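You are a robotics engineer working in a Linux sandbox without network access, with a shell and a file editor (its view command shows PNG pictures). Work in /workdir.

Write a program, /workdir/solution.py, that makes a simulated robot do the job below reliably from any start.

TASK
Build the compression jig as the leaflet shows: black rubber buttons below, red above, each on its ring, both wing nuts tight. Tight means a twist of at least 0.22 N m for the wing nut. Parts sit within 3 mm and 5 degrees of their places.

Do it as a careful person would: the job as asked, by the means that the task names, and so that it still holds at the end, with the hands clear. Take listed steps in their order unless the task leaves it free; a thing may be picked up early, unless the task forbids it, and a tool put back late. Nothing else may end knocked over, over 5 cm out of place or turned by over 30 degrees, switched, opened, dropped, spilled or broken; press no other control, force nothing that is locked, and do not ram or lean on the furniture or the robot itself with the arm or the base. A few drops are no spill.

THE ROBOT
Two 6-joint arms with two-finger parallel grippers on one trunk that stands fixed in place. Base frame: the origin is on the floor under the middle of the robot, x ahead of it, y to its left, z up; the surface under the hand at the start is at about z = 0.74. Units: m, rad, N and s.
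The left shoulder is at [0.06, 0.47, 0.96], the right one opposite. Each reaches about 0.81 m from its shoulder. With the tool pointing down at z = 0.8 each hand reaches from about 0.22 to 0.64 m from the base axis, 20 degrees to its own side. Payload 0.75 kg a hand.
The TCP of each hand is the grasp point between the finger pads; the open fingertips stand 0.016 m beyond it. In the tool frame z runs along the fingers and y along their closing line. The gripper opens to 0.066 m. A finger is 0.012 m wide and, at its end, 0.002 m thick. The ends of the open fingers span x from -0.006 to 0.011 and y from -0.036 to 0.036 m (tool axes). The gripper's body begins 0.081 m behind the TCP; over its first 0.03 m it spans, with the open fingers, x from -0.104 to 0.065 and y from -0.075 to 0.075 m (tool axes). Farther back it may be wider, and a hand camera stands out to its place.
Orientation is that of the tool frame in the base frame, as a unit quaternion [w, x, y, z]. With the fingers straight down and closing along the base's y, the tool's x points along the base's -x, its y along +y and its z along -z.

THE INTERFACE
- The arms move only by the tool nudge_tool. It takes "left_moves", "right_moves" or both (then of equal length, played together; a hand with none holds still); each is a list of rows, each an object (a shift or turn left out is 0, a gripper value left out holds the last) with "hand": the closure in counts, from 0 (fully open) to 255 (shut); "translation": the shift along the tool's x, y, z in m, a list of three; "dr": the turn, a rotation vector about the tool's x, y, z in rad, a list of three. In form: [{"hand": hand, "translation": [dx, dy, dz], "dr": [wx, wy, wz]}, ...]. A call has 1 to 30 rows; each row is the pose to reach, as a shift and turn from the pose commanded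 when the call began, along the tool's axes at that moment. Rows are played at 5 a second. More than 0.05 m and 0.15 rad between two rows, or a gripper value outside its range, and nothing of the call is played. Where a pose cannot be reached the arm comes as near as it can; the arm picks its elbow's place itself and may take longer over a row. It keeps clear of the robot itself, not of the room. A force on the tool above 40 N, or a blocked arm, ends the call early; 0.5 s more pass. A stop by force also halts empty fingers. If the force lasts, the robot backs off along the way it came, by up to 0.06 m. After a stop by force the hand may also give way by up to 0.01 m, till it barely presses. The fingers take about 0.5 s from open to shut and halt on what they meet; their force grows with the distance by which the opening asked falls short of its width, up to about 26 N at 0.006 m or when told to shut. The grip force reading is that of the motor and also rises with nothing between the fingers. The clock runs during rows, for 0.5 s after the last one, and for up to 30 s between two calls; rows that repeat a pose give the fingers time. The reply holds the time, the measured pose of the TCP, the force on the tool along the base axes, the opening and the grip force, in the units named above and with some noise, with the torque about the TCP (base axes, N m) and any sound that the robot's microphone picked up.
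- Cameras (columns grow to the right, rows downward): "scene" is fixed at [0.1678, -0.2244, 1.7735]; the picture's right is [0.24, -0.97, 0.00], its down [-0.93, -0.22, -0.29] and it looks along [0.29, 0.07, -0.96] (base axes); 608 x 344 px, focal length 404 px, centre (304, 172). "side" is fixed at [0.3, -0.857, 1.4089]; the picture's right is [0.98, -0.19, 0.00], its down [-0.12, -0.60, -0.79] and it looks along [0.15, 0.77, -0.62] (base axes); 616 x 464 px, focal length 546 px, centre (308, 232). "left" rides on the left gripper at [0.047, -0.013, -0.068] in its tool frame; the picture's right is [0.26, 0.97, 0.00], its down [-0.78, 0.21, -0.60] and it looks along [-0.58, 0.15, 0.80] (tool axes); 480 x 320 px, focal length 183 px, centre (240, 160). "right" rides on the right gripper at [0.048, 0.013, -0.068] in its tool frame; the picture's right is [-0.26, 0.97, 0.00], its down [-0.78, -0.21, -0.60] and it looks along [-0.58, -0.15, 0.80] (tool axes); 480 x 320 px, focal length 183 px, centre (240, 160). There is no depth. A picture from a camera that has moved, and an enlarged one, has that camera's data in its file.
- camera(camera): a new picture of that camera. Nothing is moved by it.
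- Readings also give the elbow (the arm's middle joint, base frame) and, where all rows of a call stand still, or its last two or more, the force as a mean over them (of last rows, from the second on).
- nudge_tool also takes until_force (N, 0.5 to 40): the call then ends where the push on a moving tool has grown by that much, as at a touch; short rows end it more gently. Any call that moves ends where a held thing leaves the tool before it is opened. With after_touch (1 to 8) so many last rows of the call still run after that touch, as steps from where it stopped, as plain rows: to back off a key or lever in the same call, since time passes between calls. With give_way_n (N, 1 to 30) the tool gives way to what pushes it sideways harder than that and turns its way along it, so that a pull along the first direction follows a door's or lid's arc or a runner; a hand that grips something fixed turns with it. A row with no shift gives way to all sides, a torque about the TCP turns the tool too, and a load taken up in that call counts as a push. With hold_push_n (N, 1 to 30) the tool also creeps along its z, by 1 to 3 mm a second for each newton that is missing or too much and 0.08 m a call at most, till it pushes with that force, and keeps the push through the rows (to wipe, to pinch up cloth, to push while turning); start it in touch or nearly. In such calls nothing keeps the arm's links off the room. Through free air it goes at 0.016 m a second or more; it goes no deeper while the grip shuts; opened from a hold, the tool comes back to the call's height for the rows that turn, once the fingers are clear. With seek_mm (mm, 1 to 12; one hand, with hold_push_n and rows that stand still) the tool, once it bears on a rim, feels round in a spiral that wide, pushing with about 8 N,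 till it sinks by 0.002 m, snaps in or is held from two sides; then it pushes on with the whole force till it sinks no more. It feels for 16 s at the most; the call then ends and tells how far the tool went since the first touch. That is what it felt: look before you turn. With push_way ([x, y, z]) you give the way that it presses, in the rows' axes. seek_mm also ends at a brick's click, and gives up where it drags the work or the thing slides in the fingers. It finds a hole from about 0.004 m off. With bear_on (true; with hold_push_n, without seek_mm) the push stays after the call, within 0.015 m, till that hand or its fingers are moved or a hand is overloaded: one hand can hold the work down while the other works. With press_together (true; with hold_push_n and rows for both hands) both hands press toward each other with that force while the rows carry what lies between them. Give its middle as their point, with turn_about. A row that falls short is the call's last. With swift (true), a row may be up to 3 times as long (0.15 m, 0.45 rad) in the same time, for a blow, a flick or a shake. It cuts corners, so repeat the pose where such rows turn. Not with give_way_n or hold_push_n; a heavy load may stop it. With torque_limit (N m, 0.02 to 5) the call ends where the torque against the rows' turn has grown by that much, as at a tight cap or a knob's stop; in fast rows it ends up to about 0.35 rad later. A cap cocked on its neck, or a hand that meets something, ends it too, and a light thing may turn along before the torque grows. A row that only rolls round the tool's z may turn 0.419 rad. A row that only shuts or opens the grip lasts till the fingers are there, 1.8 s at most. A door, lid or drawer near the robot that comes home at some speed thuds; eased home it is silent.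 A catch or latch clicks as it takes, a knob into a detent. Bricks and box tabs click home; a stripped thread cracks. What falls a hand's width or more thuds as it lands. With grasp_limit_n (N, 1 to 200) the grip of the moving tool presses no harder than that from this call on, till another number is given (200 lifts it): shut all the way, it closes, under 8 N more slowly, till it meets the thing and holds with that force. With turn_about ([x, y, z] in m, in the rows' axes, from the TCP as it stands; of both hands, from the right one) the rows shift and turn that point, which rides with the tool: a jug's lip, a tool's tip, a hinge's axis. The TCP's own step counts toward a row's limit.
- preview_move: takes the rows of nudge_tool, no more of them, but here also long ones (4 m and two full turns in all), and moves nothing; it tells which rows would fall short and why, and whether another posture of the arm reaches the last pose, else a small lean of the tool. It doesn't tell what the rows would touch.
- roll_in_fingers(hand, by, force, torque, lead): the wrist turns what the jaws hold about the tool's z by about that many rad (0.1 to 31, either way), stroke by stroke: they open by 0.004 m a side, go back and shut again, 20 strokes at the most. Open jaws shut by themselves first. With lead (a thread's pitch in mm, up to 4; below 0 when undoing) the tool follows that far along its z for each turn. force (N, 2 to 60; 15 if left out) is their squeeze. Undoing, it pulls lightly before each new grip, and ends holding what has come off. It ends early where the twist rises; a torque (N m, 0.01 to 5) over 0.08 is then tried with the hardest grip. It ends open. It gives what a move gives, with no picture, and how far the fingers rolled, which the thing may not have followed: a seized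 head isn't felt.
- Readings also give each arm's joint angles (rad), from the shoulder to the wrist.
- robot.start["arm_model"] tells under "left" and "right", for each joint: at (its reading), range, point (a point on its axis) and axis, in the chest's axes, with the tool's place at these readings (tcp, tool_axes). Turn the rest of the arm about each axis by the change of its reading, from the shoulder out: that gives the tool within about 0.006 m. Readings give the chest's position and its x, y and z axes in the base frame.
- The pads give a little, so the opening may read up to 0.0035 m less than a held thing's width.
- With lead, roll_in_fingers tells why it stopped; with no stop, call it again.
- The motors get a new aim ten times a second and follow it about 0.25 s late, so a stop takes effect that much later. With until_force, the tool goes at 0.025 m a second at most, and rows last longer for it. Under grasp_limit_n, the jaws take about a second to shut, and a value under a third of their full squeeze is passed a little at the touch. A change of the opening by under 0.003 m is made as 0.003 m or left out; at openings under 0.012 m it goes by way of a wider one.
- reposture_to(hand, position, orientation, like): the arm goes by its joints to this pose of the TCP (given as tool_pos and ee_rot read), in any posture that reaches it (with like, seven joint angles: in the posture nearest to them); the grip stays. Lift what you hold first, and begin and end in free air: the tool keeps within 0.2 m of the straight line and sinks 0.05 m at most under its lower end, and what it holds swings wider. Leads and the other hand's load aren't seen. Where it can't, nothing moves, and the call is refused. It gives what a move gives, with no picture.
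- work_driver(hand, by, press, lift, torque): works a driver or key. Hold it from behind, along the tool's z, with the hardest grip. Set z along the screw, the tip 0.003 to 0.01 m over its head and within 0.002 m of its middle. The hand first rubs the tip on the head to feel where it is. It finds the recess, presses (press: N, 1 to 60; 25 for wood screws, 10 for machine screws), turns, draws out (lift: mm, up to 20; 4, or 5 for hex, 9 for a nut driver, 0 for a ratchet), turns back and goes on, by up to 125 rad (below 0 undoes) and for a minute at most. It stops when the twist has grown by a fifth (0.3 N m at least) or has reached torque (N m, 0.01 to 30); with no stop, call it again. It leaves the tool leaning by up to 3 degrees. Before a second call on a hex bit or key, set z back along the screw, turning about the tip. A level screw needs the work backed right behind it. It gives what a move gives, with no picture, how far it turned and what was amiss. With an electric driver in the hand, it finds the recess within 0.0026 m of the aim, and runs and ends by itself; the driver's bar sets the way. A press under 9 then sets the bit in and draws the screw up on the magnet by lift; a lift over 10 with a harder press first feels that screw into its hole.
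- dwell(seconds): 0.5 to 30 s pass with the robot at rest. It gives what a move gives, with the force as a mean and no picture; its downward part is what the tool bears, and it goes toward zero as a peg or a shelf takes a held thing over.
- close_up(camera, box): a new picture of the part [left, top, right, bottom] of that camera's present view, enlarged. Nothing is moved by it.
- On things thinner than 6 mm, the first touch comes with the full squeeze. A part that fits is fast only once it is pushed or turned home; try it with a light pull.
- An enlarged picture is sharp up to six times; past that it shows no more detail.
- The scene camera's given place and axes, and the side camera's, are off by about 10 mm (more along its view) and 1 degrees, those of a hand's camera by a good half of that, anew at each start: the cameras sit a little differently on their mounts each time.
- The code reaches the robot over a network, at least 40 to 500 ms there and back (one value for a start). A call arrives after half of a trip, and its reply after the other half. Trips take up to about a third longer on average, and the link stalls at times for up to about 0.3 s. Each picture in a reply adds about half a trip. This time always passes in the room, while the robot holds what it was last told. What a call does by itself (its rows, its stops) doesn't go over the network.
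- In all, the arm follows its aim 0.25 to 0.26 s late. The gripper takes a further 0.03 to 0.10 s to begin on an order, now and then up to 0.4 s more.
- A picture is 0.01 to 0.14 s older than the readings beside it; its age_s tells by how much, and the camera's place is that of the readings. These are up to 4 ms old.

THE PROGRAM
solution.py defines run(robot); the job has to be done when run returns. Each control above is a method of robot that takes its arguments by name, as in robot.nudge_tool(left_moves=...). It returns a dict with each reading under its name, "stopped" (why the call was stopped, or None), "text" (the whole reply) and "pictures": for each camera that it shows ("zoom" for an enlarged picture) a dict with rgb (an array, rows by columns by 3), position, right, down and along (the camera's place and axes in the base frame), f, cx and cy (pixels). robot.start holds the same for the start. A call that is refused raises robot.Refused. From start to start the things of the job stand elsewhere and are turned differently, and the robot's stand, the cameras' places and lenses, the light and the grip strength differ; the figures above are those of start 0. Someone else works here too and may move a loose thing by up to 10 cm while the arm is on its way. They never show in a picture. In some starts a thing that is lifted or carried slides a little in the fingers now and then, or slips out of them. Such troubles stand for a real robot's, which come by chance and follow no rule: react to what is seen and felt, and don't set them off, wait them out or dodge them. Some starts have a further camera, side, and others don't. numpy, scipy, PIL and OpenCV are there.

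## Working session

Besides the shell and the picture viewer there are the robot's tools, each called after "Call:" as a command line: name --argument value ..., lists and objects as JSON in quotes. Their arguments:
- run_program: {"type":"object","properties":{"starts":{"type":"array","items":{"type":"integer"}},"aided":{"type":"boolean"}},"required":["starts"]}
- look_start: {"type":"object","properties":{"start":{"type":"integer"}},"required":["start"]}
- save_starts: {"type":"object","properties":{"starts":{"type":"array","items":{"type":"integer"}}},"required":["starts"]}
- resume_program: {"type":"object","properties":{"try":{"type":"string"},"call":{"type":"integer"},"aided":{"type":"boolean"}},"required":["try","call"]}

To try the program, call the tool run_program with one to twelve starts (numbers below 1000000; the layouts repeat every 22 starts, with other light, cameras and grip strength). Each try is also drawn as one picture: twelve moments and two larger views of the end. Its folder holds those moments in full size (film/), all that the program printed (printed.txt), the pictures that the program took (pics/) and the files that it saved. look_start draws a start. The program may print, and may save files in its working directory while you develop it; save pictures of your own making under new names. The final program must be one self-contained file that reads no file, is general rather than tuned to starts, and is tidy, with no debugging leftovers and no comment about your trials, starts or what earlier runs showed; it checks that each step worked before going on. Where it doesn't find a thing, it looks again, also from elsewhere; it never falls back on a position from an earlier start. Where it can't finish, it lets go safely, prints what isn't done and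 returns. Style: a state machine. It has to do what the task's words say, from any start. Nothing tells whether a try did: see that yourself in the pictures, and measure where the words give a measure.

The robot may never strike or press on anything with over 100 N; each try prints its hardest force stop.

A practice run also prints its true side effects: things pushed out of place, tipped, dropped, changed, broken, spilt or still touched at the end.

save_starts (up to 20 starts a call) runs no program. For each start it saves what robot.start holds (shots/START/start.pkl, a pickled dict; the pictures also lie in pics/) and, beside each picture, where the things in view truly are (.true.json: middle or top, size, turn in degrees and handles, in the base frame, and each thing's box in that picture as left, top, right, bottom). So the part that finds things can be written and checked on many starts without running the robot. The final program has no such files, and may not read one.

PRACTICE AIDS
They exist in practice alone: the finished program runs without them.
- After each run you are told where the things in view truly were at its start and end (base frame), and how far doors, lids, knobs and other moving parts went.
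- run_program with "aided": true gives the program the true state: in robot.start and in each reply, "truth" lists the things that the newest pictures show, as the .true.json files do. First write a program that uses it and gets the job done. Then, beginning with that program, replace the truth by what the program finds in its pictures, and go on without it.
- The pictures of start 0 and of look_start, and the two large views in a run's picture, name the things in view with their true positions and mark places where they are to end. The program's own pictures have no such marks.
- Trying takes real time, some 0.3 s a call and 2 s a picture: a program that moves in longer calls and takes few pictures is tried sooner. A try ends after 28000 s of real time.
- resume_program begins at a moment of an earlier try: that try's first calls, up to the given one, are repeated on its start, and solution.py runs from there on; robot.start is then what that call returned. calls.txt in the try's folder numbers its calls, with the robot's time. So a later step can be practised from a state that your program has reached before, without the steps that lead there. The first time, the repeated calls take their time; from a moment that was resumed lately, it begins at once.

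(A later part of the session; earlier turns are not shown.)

Call:
run_program --starts '[15,37,59,81,19,41,63,85]' --aided true

```text
start 15: the program ran to its end; ended at 223 s after 135 calls; force stops 0; side effects: none; picture: runs/031_start15/film.png
truly, at the start (base frame, m): compression jig base middle [0.531, -0.178, 0.79], turned -177.0 degrees; brass spacer middle [0.52, -0.076, 0.757], turned -56.0 degrees; brass spacer middle [0.354, 0.125, 0.757], turned -149.0 degrees; black rubber button middle [0.461, -0.046, 0.758], turned 77.0 degrees; black rubber button middle [0.369, -0.424, 0.758], turned 78.0 degrees; black rubber button middle [0.342, -0.364, 0.758], turned 23.0 degrees; pressure plate middle [0.515, 0.14, 0.766], turned -90.0 degrees; brass spacer middle [0.387, 0.226, 0.757], turned 127.0 degrees; brass spacer middle [0.445, 0.12, 0.757], turned -97.0 degrees; red rubber button middle [0.445, -0.106, 0.758], turned -26.0 degrees; red rubber button middle [0.343, -0.298, 0.758], turned 24.0 degrees; red rubber button middle [0.662, -0.323, 0.754], turned -17.0 degrees; pressure plate middle [0.6, 0.14, 0.766], turned -90.0 degrees; thick washer middle [0.58, -0.25, 0.762], turned -90.0 degrees; thick washer middle [0.58, -0.31, 0.762], turned -90.0 degrees; wing nut middle [0.48, -0.38, 0.76], turned -145.0 degrees
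truly, at the end (base frame, m): compression jig base middle [0.378, -0.067, 0.79], turned 150.0 degrees; brass spacer middle [0.52, -0.076, 0.757], turned -56.0 degrees; brass spacer middle [0.354, 0.125, 0.757], turned -149.0 degrees; black rubber button middle [0.461, -0.046, 0.758], turned 77.0 degrees; black rubber button middle [0.369, -0.424, 0.758], turned 78.0 degrees; black rubber button middle [0.342, -0.364, 0.758], turned 23.0 degrees; pressure plate middle [0.515, 0.14, 0.766], turned -90.0 degrees; brass spacer middle [0.387, 0.226, 0.757], turned 127.0 degrees; brass spacer middle [0.445, 0.12, 0.757], turned -97.0 degrees; red rubber button middle [0.371, 0.005, 0.758], turned -26.0 degrees; red rubber button middle [0.343, -0.298, 0.758], turned 24.0 degrees; red rubber button middle [0.662, -0.323, 0.754], turned -17.0 degrees; pressure plate middle [0.6, 0.14, 0.766], turned -90.0 degrees; thick washer middle [0.58, -0.25, 0.762], turned -90.0 degrees; thick washer middle [0.58, -0.31, 0.762], turned -90.0 degrees; wing nut middle [0.482, -0.379, 0.76], turned -145.0 degrees

start 37: the program ran to its end; ended at 254 s after 139 calls; force stops 0; side effects: none; picture: runs/031_start37/film.png
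truly, at the start (base frame, m): compression jig base middle [0.531, -0.178, 0.79], turned -177.0 degrees; brass spacer middle [0.52, -0.076, 0.757], turned -56.0 degrees; brass spacer middle [0.354, 0.125, 0.757], turned -149.0 degrees; black rubber button middle [0.461, -0.046, 0.758], turned 77.0 degrees; black rubber button middle [0.369, -0.424, 0.758], turned 78.0 degrees; black rubber button middle [0.342, -0.364, 0.758], turned 23.0 degrees; pressure plate middle [0.515, 0.14, 0.766], turned -90.0 degrees; brass spacer middle [0.387, 0.226, 0.757], turned 127.0 degrees; brass spacer middle [0.445, 0.12, 0.757], turned -97.0 degrees; red rubber button middle [0.445, -0.106, 0.758], turned -26.0 degrees; red rubber button middle [0.343, -0.298, 0.758], turned 24.0 degrees; red rubber button middle [0.662, -0.323, 0.754], turned -17.0 degrees; pressure plate middle [0.6, 0.14, 0.766], turned -90.0 degrees; thick washer middle [0.58, -0.25, 0.762], turned -90.0 degrees; thick washer middle [0.58, -0.31, 0.762], turned -90.0 degrees; wing nut middle [0.48, -0.38, 0.76], turned -145.0 degrees
truly, at the end (base frame, m): compression jig base middle [0.377, -0.067, 0.79], turned 149.0 degrees; brass spacer middle [0.52, -0.076, 0.757], turned -56.0 degrees; brass spacer middle [0.354, 0.125, 0.757], turned -149.0 degrees; black rubber button middle [0.461, -0.046, 0.758], turned 77.0 degrees; black rubber button middle [0.369, -0.424, 0.758], turned 78.0 degrees; black rubber button middle [0.342, -0.364, 0.758], turned 23.0 degrees; pressure plate middle [0.515, 0.14, 0.766], turned -90.0 degrees; brass spacer middle [0.387, 0.226, 0.757], turned 127.0 degrees; brass spacer middle [0.445, 0.12, 0.757], turned -97.0 degrees; red rubber button middle [0.372, 0.004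, 0.758], turned -26.0 degrees; red rubber button middle [0.343, -0.298, 0.758], turned 24.0 degrees; red rubber button middle [0.662, -0.323, 0.754], turned -17.0 degrees; pressure plate middle [0.6, 0.14, 0.766], turned -90.0 degrees; thick washer middle [0.58, -0.25, 0.762], turned -90.0 degrees; thick washer middle [0.58, -0.31, 0.762], turned -90.0 degrees; wing nut middle [0.482, -0.379, 0.76], turned -145.0 degrees
setback in fetch: the fingers have missed the nut

start 59: the program ran to its end; ended at 229 s after 121 calls; force stops 0; side effects: none; picture: runs/031_start59/film.png
truly, at the start (base frame, m): compression jig base middle [0.531, -0.178, 0.79], turned -177.0 degrees; brass spacer middle [0.52, -0.076, 0.757], turned -56.0 degrees; brass spacer middle [0.354, 0.125, 0.757], turned -149.0 degrees; black rubber button middle [0.461, -0.046, 0.758], turned 77.0 degrees; black rubber button middle [0.369, -0.424, 0.758], turned 78.0 degrees; black rubber button middle [0.342, -0.364, 0.758], turned 23.0 degrees; pressure plate middle [0.515, 0.14, 0.766], turned -90.0 degrees; brass spacer middle [0.387, 0.226, 0.757], turned 127.0 degrees; brass spacer middle [0.445, 0.12, 0.757], turned -97.0 degrees; red rubber button middle [0.445, -0.106, 0.758], turned -26.0 degrees; red rubber button middle [0.343, -0.298, 0.758], turned 24.0 degrees; red rubber button middle [0.662, -0.323, 0.754], turned -17.0 degrees; pressure plate middle [0.6, 0.14, 0.766], turned -90.0 degrees; thick washer middle [0.58, -0.25, 0.762], turned -90.0 degrees; thick washer middle [0.58, -0.31, 0.762], turned -90.0 degrees; wing nut middle [0.48, -0.38, 0.76], turned -145.0 degrees
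truly, at the end (base frame, m): compression jig base middle [0.373, -0.06, 0.79], turned 144.0 degrees; brass spacer middle [0.52, -0.076, 0.757], turned -56.0 degrees; brass spacer middle [0.354, 0.125, 0.757], turned -149.0 degrees; black rubber button middle [0.461, -0.046, 0.758], turned 77.0 degrees; black rubber button middle [0.369, -0.424, 0.758], turned 78.0 degrees; black rubber button middle [0.342, -0.364, 0.758], turned 23.0 degrees; pressure plate middle [0.515, 0.14, 0.766], turned -90.0 degrees; brass spacer middle [0.387, 0.226, 0.757], turned 127.0 degrees; brass spacer middle [0.445, 0.12, 0.757], turned -97.0 degrees; red rubber button middle [0.538, -0.329, 0.758], turned -25.0 degrees; red rubber button middle [0.343, -0.298, 0.758], turned 24.0 degrees; red rubber button middle [0.662, -0.323, 0.754], turned -17.0 degrees; pressure plate middle [0.6, 0.14, 0.766], turned -90.0 degrees; thick washer middle [0.58, -0.25, 0.762], turned -90.0 degrees; thick washer middle [0.58, -0.31, 0.762], turned -90.0 degrees; wing nut middle [0.482, -0.379, 0.76], turned -145.0 degrees

start 81: the program ran to its end; ended at 250 s after 146 calls; force stops 0; side effects: none; picture: runs/031_start81/film.png
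truly, at the start (base frame, m): compression jig base middle [0.531, -0.178, 0.79], turned -177.0 degrees; brass spacer middle [0.52, -0.076, 0.757], turned -56.0 degrees; brass spacer middle [0.354, 0.125, 0.757], turned -149.0 degrees; black rubber button middle [0.461, -0.046, 0.758], turned 77.0 degrees; black rubber button middle [0.369, -0.424, 0.758], turned 78.0 degrees; black rubber button middle [0.342, -0.364, 0.758], turned 23.0 degrees; pressure plate middle [0.515, 0.14, 0.766], turned -90.0 degrees; brass spacer middle [0.387, 0.226, 0.757], turned 127.0 degrees; brass spacer middle [0.445, 0.12, 0.757], turned -97.0 degrees; red rubber button middle [0.445, -0.106, 0.758], turned -26.0 degrees; red rubber button middle [0.343, -0.298, 0.758], turned 24.0 degrees; red rubber button middle [0.662, -0.323, 0.754], turned -17.0 degrees; pressure plate middle [0.6, 0.14, 0.766], turned -90.0 degrees; thick washer middle [0.58, -0.25, 0.762], turned -90.0 degrees; thick washer middle [0.58, -0.31, 0.762], turned -90.0 degrees; wing nut middle [0.48, -0.38, 0.76], turned -145.0 degrees
truly, at the end (base frame, m): compression jig base middle [0.376, -0.066, 0.79], turned 153.0 degrees; brass spacer middle [0.52, -0.076, 0.757], turned -56.0 degrees; brass spacer middle [0.354, 0.125, 0.757], turned -149.0 degrees; black rubber button middle [0.461, -0.046, 0.758], turned 77.0 degrees; black rubber button middle [0.369, -0.424, 0.758], turned 78.0 degrees; black rubber button middle [0.342, -0.364, 0.758], turned 23.0 degrees; pressure plate middle [0.515, 0.14, 0.766], turned -90.0 degrees; brass spacer middle [0.387, 0.226, 0.757], turned 127.0 degrees; brass spacer middle [0.445, 0.12, 0.757], turned -97.0 degrees; red rubber button middle [0.364, -0.191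, 0.758], turned -26.0 degrees; red rubber button middle [0.343, -0.298, 0.758], turned 24.0 degrees; red rubber button middle [0.662, -0.323, 0.754], turned -17.0 degrees; pressure plate middle [0.6, 0.14, 0.766], turned -90.0 degrees; thick washer middle [0.58, -0.25, 0.762], turned -90.0 degrees; thick washer middle [0.58, -0.31, 0.762], turned -90.0 degrees; wing nut middle [0.482, -0.379, 0.76], turned -145.0 degrees
setback in fetch: the fingers have missed the nut

start 19: the program ran to its end; ended at 539 s after 234 calls; force stops 0; side effects: none; picture: runs/031_start19/film.png
truly, at the start (base frame, m): compression jig base middle [0.495, -0.1, 0.79], turned -1.0 degrees; brass spacer middle [0.324, -0.061, 0.757], turned 99.0 degrees; brass spacer middle [0.358, 0.056, 0.757], turned -118.0 degrees; black rubber button middle [0.351, -0.297, 0.758], turned -128.0 degrees; black rubber button middle [0.589, -0.487, 0.758], turned -40.0 degrees; black rubber button middle [0.429, -0.481, 0.758], turned -12.0 degrees; pressure plate middle [0.465, 0.09, 0.766], turned -90.0 degrees; brass spacer middle [0.336, 0.176, 0.757], turned -74.0 degrees; brass spacer middle [0.307, 0.046, 0.757], turned 48.0 degrees; red rubber button middle [0.347, -0.14, 0.758], turned -133.0 degrees; red rubber button middle [0.611, -0.409, 0.754], turned 142.0 degrees; red rubber button middle [0.342, -0.353, 0.758], turned 164.0 degrees; pressure plate middle [0.55, 0.09, 0.766], turned -90.0 degrees; thick washer middle [0.53, -0.3, 0.762], turned -90.0 degrees; thick washer middle [0.53, -0.36, 0.762], turned -90.0 degrees; wing nut middle [0.597, -0.193, 0.76], turned 173.0 degrees
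truly, at the end (base frame, m): compression jig base middle [0.378, -0.036, 0.79], turned -11.0 degrees; brass spacer middle [0.376, -0.106, 0.757], turned 100.0 degrees; brass spacer middle [0.358, 0.056, 0.757], turned -118.0 degrees; black rubber button middle [0.351, -0.297, 0.758], turned -128.0 degrees; black rubber button middle [0.589, -0.487, 0.758], turned -40.0 degrees; black rubber button middle [0.429, -0.481, 0.758], turned -12.0 degrees; pressure plate middle [0.465, 0.09, 0.766], turned -90.0 degrees; brass spacer middle [0.336, 0.176, 0.757], turned -74.0 degrees; brass spacer middle [0.307, 0.046, 0.757], turned 48.0 degrees; red rubber button middle [0.347, -0.14, 0.758], turned -133.0 degrees; red rubber button middle [0.612, -0.409, 0.754], turned 142.0 degrees; red rubber button middle [0.342, -0.353, 0.758], turned 164.0 degrees; pressure plate middle [0.55, 0.09, 0.766], turned -90.0 degrees; thick washer middle [0.53, -0.3, 0.762], turned -90.0 degrees; thick washer middle [0.53, -0.36, 0.762], turned -90.0 degrees; wing nut middle [0.514, -0.406, 0.76], turned -173.0 degrees
setback in fetch: the spacer is not there
setback in fetch: the right arm was stopped: stopped in row 3 (right hand): the held thing left the tool; the commanded pose is now the measured one
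setback in fetch: the fingers have missed the nut
setback in fetch: the fingers have missed the nut
setback in fetch: the fingers have missed the nut

start 41: the program ran to its end; ended at 484 s after 248 calls; force stops 0; side effects: none; picture: runs/031_start41/film.png
truly, at the start (base frame, m): compression jig base middle [0.495, -0.1, 0.79], turned -1.0 degrees; brass spacer middle [0.324, -0.061, 0.757], turned 99.0 degrees; brass spacer middle [0.358, 0.056, 0.757], turned -118.0 degrees; black rubber button middle [0.351, -0.297, 0.758], turned -128.0 degrees; black rubber button middle [0.589, -0.487, 0.758], turned -40.0 degrees; black rubber button middle [0.429, -0.481, 0.758], turned -12.0 degrees; pressure plate middle [0.465, 0.09, 0.766], turned -90.0 degrees; brass spacer middle [0.336, 0.176, 0.757], turned -74.0 degrees; brass spacer middle [0.307, 0.046, 0.757], turned 48.0 degrees; red rubber button middle [0.347, -0.14, 0.758], turned -133.0 degrees; red rubber button middle [0.611, -0.409, 0.754], turned 142.0 degrees; red rubber button middle [0.342, -0.353, 0.758], turned 164.0 degrees; pressure plate middle [0.55, 0.09, 0.766], turned -90.0 degrees; thick washer middle [0.53, -0.3, 0.762], turned -90.0 degrees; thick washer middle [0.53, -0.36, 0.762], turned -90.0 degrees; wing nut middle [0.597, -0.193, 0.76], turned 173.0 degrees
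truly, at the end (base frame, m): compression jig base middle [0.384, -0.033, 0.79], turned -15.0 degrees; brass spacer middle [0.387, -0.276, 0.757], turned 97.0 degrees; brass spacer middle [0.358, 0.056, 0.757], turned -118.0 degrees; black rubber button middle [0.351, -0.297, 0.758], turned -128.0 degrees; black rubber button middle [0.589, -0.487, 0.758], turned -40.0 degrees; black rubber button middle [0.429, -0.481, 0.758], turned -12.0 degrees; pressure plate middle [0.465, 0.09, 0.766], turned -90.0 degrees; brass spacer middle [0.336, 0.176, 0.757], turned -74.0 degrees; brass spacer middle [0.307, 0.046, 0.757], turned 48.0 degrees; red rubber button middle [0.347, -0.14, 0.758], turned -133.0 degrees; red rubber button middle [0.612, -0.409, 0.754], turned 142.0 degrees; red rubber button middle [0.342, -0.353, 0.758], turned 164.0 degrees; pressure plate middle [0.55, 0.09, 0.766], turned -90.0 degrees; thick washer middle [0.53, -0.3, 0.762], turned -90.0 degrees; thick washer middle [0.53, -0.36, 0.762], turned -90.0 degrees; wing nut middle [0.482, -0.256, 0.76], turned -155.0 degrees
setback in fetch: the right arm was stopped: stopped in row 3 (right hand): the held thing left the tool; the commanded pose is now the measured one
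setback in fetch: the fingers have missed the nut
setback in fetch: the fingers have missed the nut
setback in fetch: the fingers have missed the nut
setback in fetch: the fingers have missed the nut

start 63: the program ran to its end; ended at 240 s after 121 calls; force stops 0; side effects: none; picture: runs/031_start63/film.png
truly, at the start (base frame, m): compression jig base middle [0.495, -0.1, 0.79], turned -1.0 degrees; brass spacer middle [0.324, -0.061, 0.757], turned 99.0 degrees; brass spacer middle [0.358, 0.056, 0.757], turned -118.0 degrees; black rubber button middle [0.351, -0.297, 0.758], turned -128.0 degrees; black rubber button middle [0.589, -0.487, 0.758], turned -40.0 degrees; black rubber button middle [0.429, -0.481, 0.758], turned -12.0 degrees; pressure plate middle [0.465, 0.09, 0.766], turned -90.0 degrees; brass spacer middle [0.336, 0.176, 0.757], turned -74.0 degrees; brass spacer middle [0.307, 0.046, 0.757], turned 48.0 degrees; red rubber button middle [0.347, -0.14, 0.758], turned -133.0 degrees; red rubber button middle [0.611, -0.409, 0.754], turned 142.0 degrees; red rubber button middle [0.342, -0.353, 0.758], turned 164.0 degrees; pressure plate middle [0.55, 0.09, 0.766], turned -90.0 degrees; thick washer middle [0.53, -0.3, 0.762], turned -90.0 degrees; thick washer middle [0.53, -0.36, 0.762], turned -90.0 degrees; wing nut middle [0.597, -0.193, 0.76], turned 173.0 degrees
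truly, at the end (base frame, m): compression jig base middle [0.403, -0.041, 0.79], turned -20.0 degrees; brass spacer middle [0.308, -0.101, 0.757], turned 99.0 degrees; brass spacer middle [0.358, 0.056, 0.757], turned -118.0 degrees; black rubber button middle [0.351, -0.297, 0.758], turned -128.0 degrees; black rubber button middle [0.589, -0.487, 0.758], turned -40.0 degrees; black rubber button middle [0.429, -0.481, 0.758], turned -12.0 degrees; pressure plate middle [0.465, 0.09, 0.766], turned -90.0 degrees; brass spacer middle [0.336, 0.176, 0.757], turned -74.0 degrees; brass spacer middle [0.307, 0.046, 0.757], turned 48.0 degrees; red rubber button middle [0.347, -0.14, 0.758], turned -133.0 degrees; red rubber button middle [0.611, -0.409, 0.754], turned 142.0 degrees; red rubber button middle [0.342, -0.353, 0.758], turned 164.0 degrees; pressure plate middle [0.55, 0.09, 0.766], turned -90.0 degrees; thick washer middle [0.53, -0.3, 0.762], turned -90.0 degrees; thick washer middle [0.53, -0.36, 0.762], turned -90.0 degrees; wing nut middle [0.494, -0.275, 0.76], turned -157.0 degrees

start 85: the program ran to its end; ended at 274 s after 134 calls; force stops 0; side effects: none; picture: runs/031_start85/film.png
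truly, at the start (base frame, m): compression jig base middle [0.495, -0.1, 0.79], turned -1.0 degrees; brass spacer middle [0.324, -0.061, 0.757], turned 99.0 degrees; brass spacer middle [0.358, 0.056, 0.757], turned -118.0 degrees; black rubber button middle [0.351, -0.297, 0.758], turned -128.0 degrees; black rubber button middle [0.589, -0.487, 0.758], turned -40.0 degrees; black rubber button middle [0.429, -0.481, 0.758], turned -12.0 degrees; pressure plate middle [0.465, 0.09, 0.766], turned -90.0 degrees; brass spacer middle [0.336, 0.176, 0.757], turned -74.0 degrees; brass spacer middle [0.307, 0.046, 0.757], turned 48.0 degrees; red rubber button middle [0.347, -0.14, 0.758], turned -133.0 degrees; red rubber button middle [0.611, -0.409, 0.754], turned 142.0 degrees; red rubber button middle [0.342, -0.353, 0.758], turned 164.0 degrees; pressure plate middle [0.55, 0.09, 0.766], turned -90.0 degrees; thick washer middle [0.53, -0.3, 0.762], turned -90.0 degrees; thick washer middle [0.53, -0.36, 0.762], turned -90.0 degrees; wing nut middle [0.597, -0.193, 0.76], turned 173.0 degrees
truly, at the end (base frame, m): compression jig base middle [0.384, -0.033, 0.79], turned -17.0 degrees; brass spacer middle [0.386, -0.161, 0.757], turned 100.0 degrees; brass spacer middle [0.358, 0.056, 0.757], turned -118.0 degrees; black rubber button middle [0.351, -0.297, 0.758], turned -128.0 degrees; black rubber button middle [0.589, -0.487, 0.758], turned -40.0 degrees; black rubber button middle [0.429, -0.481, 0.758], turned -12.0 degrees; pressure plate middle [0.465, 0.09, 0.766], turned -90.0 degrees; brass spacer middle [0.336, 0.176, 0.757], turned -74.0 degrees; brass spacer middle [0.307, 0.046, 0.757], turned 48.0 degrees; red rubber button middle [0.347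, -0.14, 0.758], turned -133.0 degrees; red rubber button middle [0.612, -0.409, 0.754], turned 142.0 degrees; red rubber button middle [0.342, -0.353, 0.758], turned 164.0 degrees; pressure plate middle [0.55, 0.09, 0.766], turned -90.0 degrees; thick washer middle [0.53, -0.3, 0.762], turned -90.0 degrees; thick washer middle [0.53, -0.36, 0.762], turned -90.0 degrees; wing nut middle [0.523, -0.456, 0.76], turned 176.0 degrees
```

```bash
cd /workdir; ls runs | tail -12; for s in 19 41; do echo == $s; grep -v '^ ' runs/031_start$s/trace.txt | cut -c1-220 | tail -60; done; wc -l src/*.py
```

```text
030_start46
030_start59
030_start62
030_start63
031_start15
031_start19
031_start37
031_start41
031_start59
031_start63
031_start81
031_start85
== 19
== 41
   104 src/10_geometry.py
   314 src/20_arm.py
   295 src/30_view.py
    93 src/40_parts.py
   330 src/50_survey.py
   440 src/60_plan.py
   246 src/70_sight.py
   533 src/80_build.py
  2355 total
```

```bash
cd /workdir; for s in 19 41; do echo == $s; cut -c1-200 runs/031_start$s/trace.txt | tail -40; done
```

```text
== 19
 378 #163    loose nut trust0.84 [618.2 -25.9 751. ] notruth
 384 #165    loose nut trust0.83 [616.  -25.5 750. ] notruth
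 384 #165    take nut right grip scoop[-0.7 -0.2 -0.7] w34 sink3 bank13 tipz744.2 lean-44 q [ 0.8  1.2  0.8 -0.7  0.5  1.3]
 392 #168    settled [ 0.5 -0.5  0.8  0.4  0.2 -0. ]
 396 #170    settled [ 1.1 -0.3  0.8  0.3  0.1 -0.1]
 400 #172    shut w0.0 miss [-0.8  4.1  5.4]
 400 #172 !! SETBACK the fingers have missed the nut
 400 #172 RECOVER
 405 #174 SURVEY
 413 #183    survey 16 [('red', [616.0, -411.0, 754.0], 43), ('nut', [518.0, -408.0, 760.0], 88), ('nut', [622.0, -33.0, 750.0], 86)] base [382.5 -37.3 168.8]
 413 #183 EDGE [('nut', 13)]
 413 #183 FETCH
 432 #185    loose nut trust0.85 [621.4 -34.3 750. ] notruth
 436 #187    loose nut trust0.83 [619.  -33.6 750.7] notruth
 436 #187    take nut right grip scoop[-0.5 -0.1 -0.9] w30 sink3 bank13 tipz743.0 lean-39 q [ 0.7  1.2  0.7 -0.5  0.6  1.2]
 442 #189    settled [ 0.4 -0.3  0.9 -0.1  0.1  0.1]
 448 #192    settled [0.3 0.7 1.3 0.1 0.4 0. ]
 452 #194    shut w0.0 miss [0.4 6.  7.4]
 452 #194 !! SETBACK the fingers have missed the nut
 452 #194 RECOVER
 457 #196 SURVEY
 464 #205    survey 16 [('red', [617.0, -412.0, 753.0], 43), ('nut', [518.0, -408.0, 760.0], 88), ('nut', [624.0, -35.0, 748.0], 86)] base [382.6 -37.2 168.7]
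 464 #205 EDGE [('nut', 15)]
 464 #205 FETCH
 484 #207    loose nut trust0.83 [619.5 -36.7 752.6] notruth
 488 #209    loose nut trust0.85 [619.9 -36.9 750.7] notruth
 488 #209    take nut right grip scoop[-0.7 -0.2 -0.7] w34 sink5 bank0 tipz745.1 lean-40 q [ 0.7  1.2  0.7 -0.4  0.6  0.6]
 491 #210    settled [ 0.3 -0.1  2.2 -0.1 -0.3 -0.1]
 497 #213    settled [ 0.4 -0.3  1.5  0.4 -0.1 -0.1]
 501 #216    shut w12.8 miss [2.1 0.9 2.2]
 504 #218    held nut trust0.48 H[10.3  2.2  8.4] pitch35 w10.7 notruth
 504 #218 SET_DOWN
 504 #218     lean-41 q [ 0.3  1.1  0.9  0.4  1.7 -2.5]
 512 #220    held nut trust0.53 H[13.1  1.7  0.5] pitch18 w10.7 notruth
 522 #225 EDGE []
 522 #225 SURVEY
 527 #233    survey 16 [('red', [617.0, -412.0, 753.0], 43), ('nut', [473.0, -253.0, 760.0], 89), ('nut', [518.0, -408.0, 760.0], 88)] base [382.5 -37.3 168.8]
 527 #233 EDGE []
 527 #234    FINAL bra[11,-69,-7] bra[-37,86,-7] bla[23,-261,-6] bla[293,-402,-6] bla[135,-427,-6] pre[61,140,2] bra[-82,200,-7] bra[-85,67,-7] red[-11,-108,-6] red[301,-321,-10] red[25,-318,-6] pre[1
 527 #234 END cpu 100
== 41
 361 #183    loose nut trust0.86 [617.6 -25.9 750.3] notruth
 361 #183    take nut right grip scoop[-0.5 -0.1 -0.8] w30 sink3 bank13 tipz742.4 lean-44 q [ 0.8  1.2  0.8 -0.7  0.5  1.3]
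 367 #186    settled [ 0.1 -0.4  1.9  0.1  0.   0.2]
 370 #188    settled [ 1.  -0.2  1.2  0.1  0.2  0.3]
 374 #189   STOP nudge_tool stopped in row 1 (right hand): the held thing left the tool; the commanded pose is now the measured one
 374 #190    shut w0.0 miss [ 2.4  3.4 10. ]
 374 #190 !! SETBACK the fingers have missed the nut
 374 #190 RECOVER
 379 #192 SURVEY
 388 #202    survey 16 [('red', [616.0, -411.0, 752.0], 43), ('nut', [484.0, -257.0, 760.0], 88), ('nut', [625.0, -32.0, 748.0], 89)] base [386.4 -34.6 -14.8]
 388 #202 EDGE [('nut', 17)]
 388 #202 FETCH
 402 #204    loose nut trust0.85 [621.3 -34.1 749.8] notruth
 406 #206    loose nut trust0.85 [621.5 -34.1 749.2] notruth
 406 #206    take nut right grip scoop[-0.3 -0.1  0.9] w27 sink5 bank0 tipz752.4 lean-45 q [ 0.6  1.1  0.9  0.5  0.4 -0.6]
 410 #208    settled [ 0.2  0.1  1.2  0.7  0.5 -0.2]
 415 #211    settled [ 0.4 -0.8  0.7  0.3  0.   0. ]
 418 #213    shut w0.0 miss [-0.3 -1.4 -0.8]
 418 #213 !! SETBACK the fingers have missed the nut
 418 #213 RECOVER
 423 #215 SURVEY
 430 #223    survey 16 [('red', [615.0, -411.0, 754.0], 45), ('nut', [484.0, -256.0, 761.0], 88), ('nut', [625.0, -28.0, 748.0], 87)] base [386.5 -34.6 -14.8]
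 430 #223 EDGE [('nut', 17)]
 430 #223 FETCH
 445 #225    loose nut trust0.84 [620.8 -30.4 749.8] notruth
 448 #227    loose nut trust0.86 [622.3 -29.4 748.3] notruth
 448 #227    take nut right grip scoop[-0.6 -0.1  0.8] w32 sink3 bank13 tipz740.4 lean-39 q [0.6 1.2 0.7 0.2 0.5 0. ]
 451 #228    settled [ 0.1  0.8  0.1  0.1  0.  -0.1]
 454 #229    settled [-0.2  0.1  0.5  0.1 -0.2  0.1]
 457 #231    shut w17.4 miss [0.5 0.1 1.5]
 459 #233    held nut trust0.75 H[ 9.3  3.4 14.9] pitch-90 w17.4 notruth
 459 #233 SET_DOWN
 459 #233     lean-39 q [ 0.4  1.1  0.9  0.5  1.7 -2. ]
 465 #235    held nut trust0.77 H[ 9.2  3.9 14.8] pitch89 w17.0 notruth
 472 #239 EDGE []
 472 #239 SURVEY
 477 #247    survey 16 [('red', [616.0, -411.0, 752.0], 43), ('nut', [465.0, -212.0, 761.0], 84), ('nut', [484.0, -257.0, 760.0], 90)] base [386.5 -34.6 -14.8]
 477 #247 EDGE []
 477 #248    FINAL bra[66,-234,-7] bra[-48,79,-7] bla[36,-264,-6] bla[316,-385,-6] bla[159,-421,-6] pre[46,140,2] bra[-100,189,-7] bra[-95,56,-7] red[-8,-113,-6] red[318,-304,-10] red[42,-320,-6] pre[
 477 #248 END cpu 83
```

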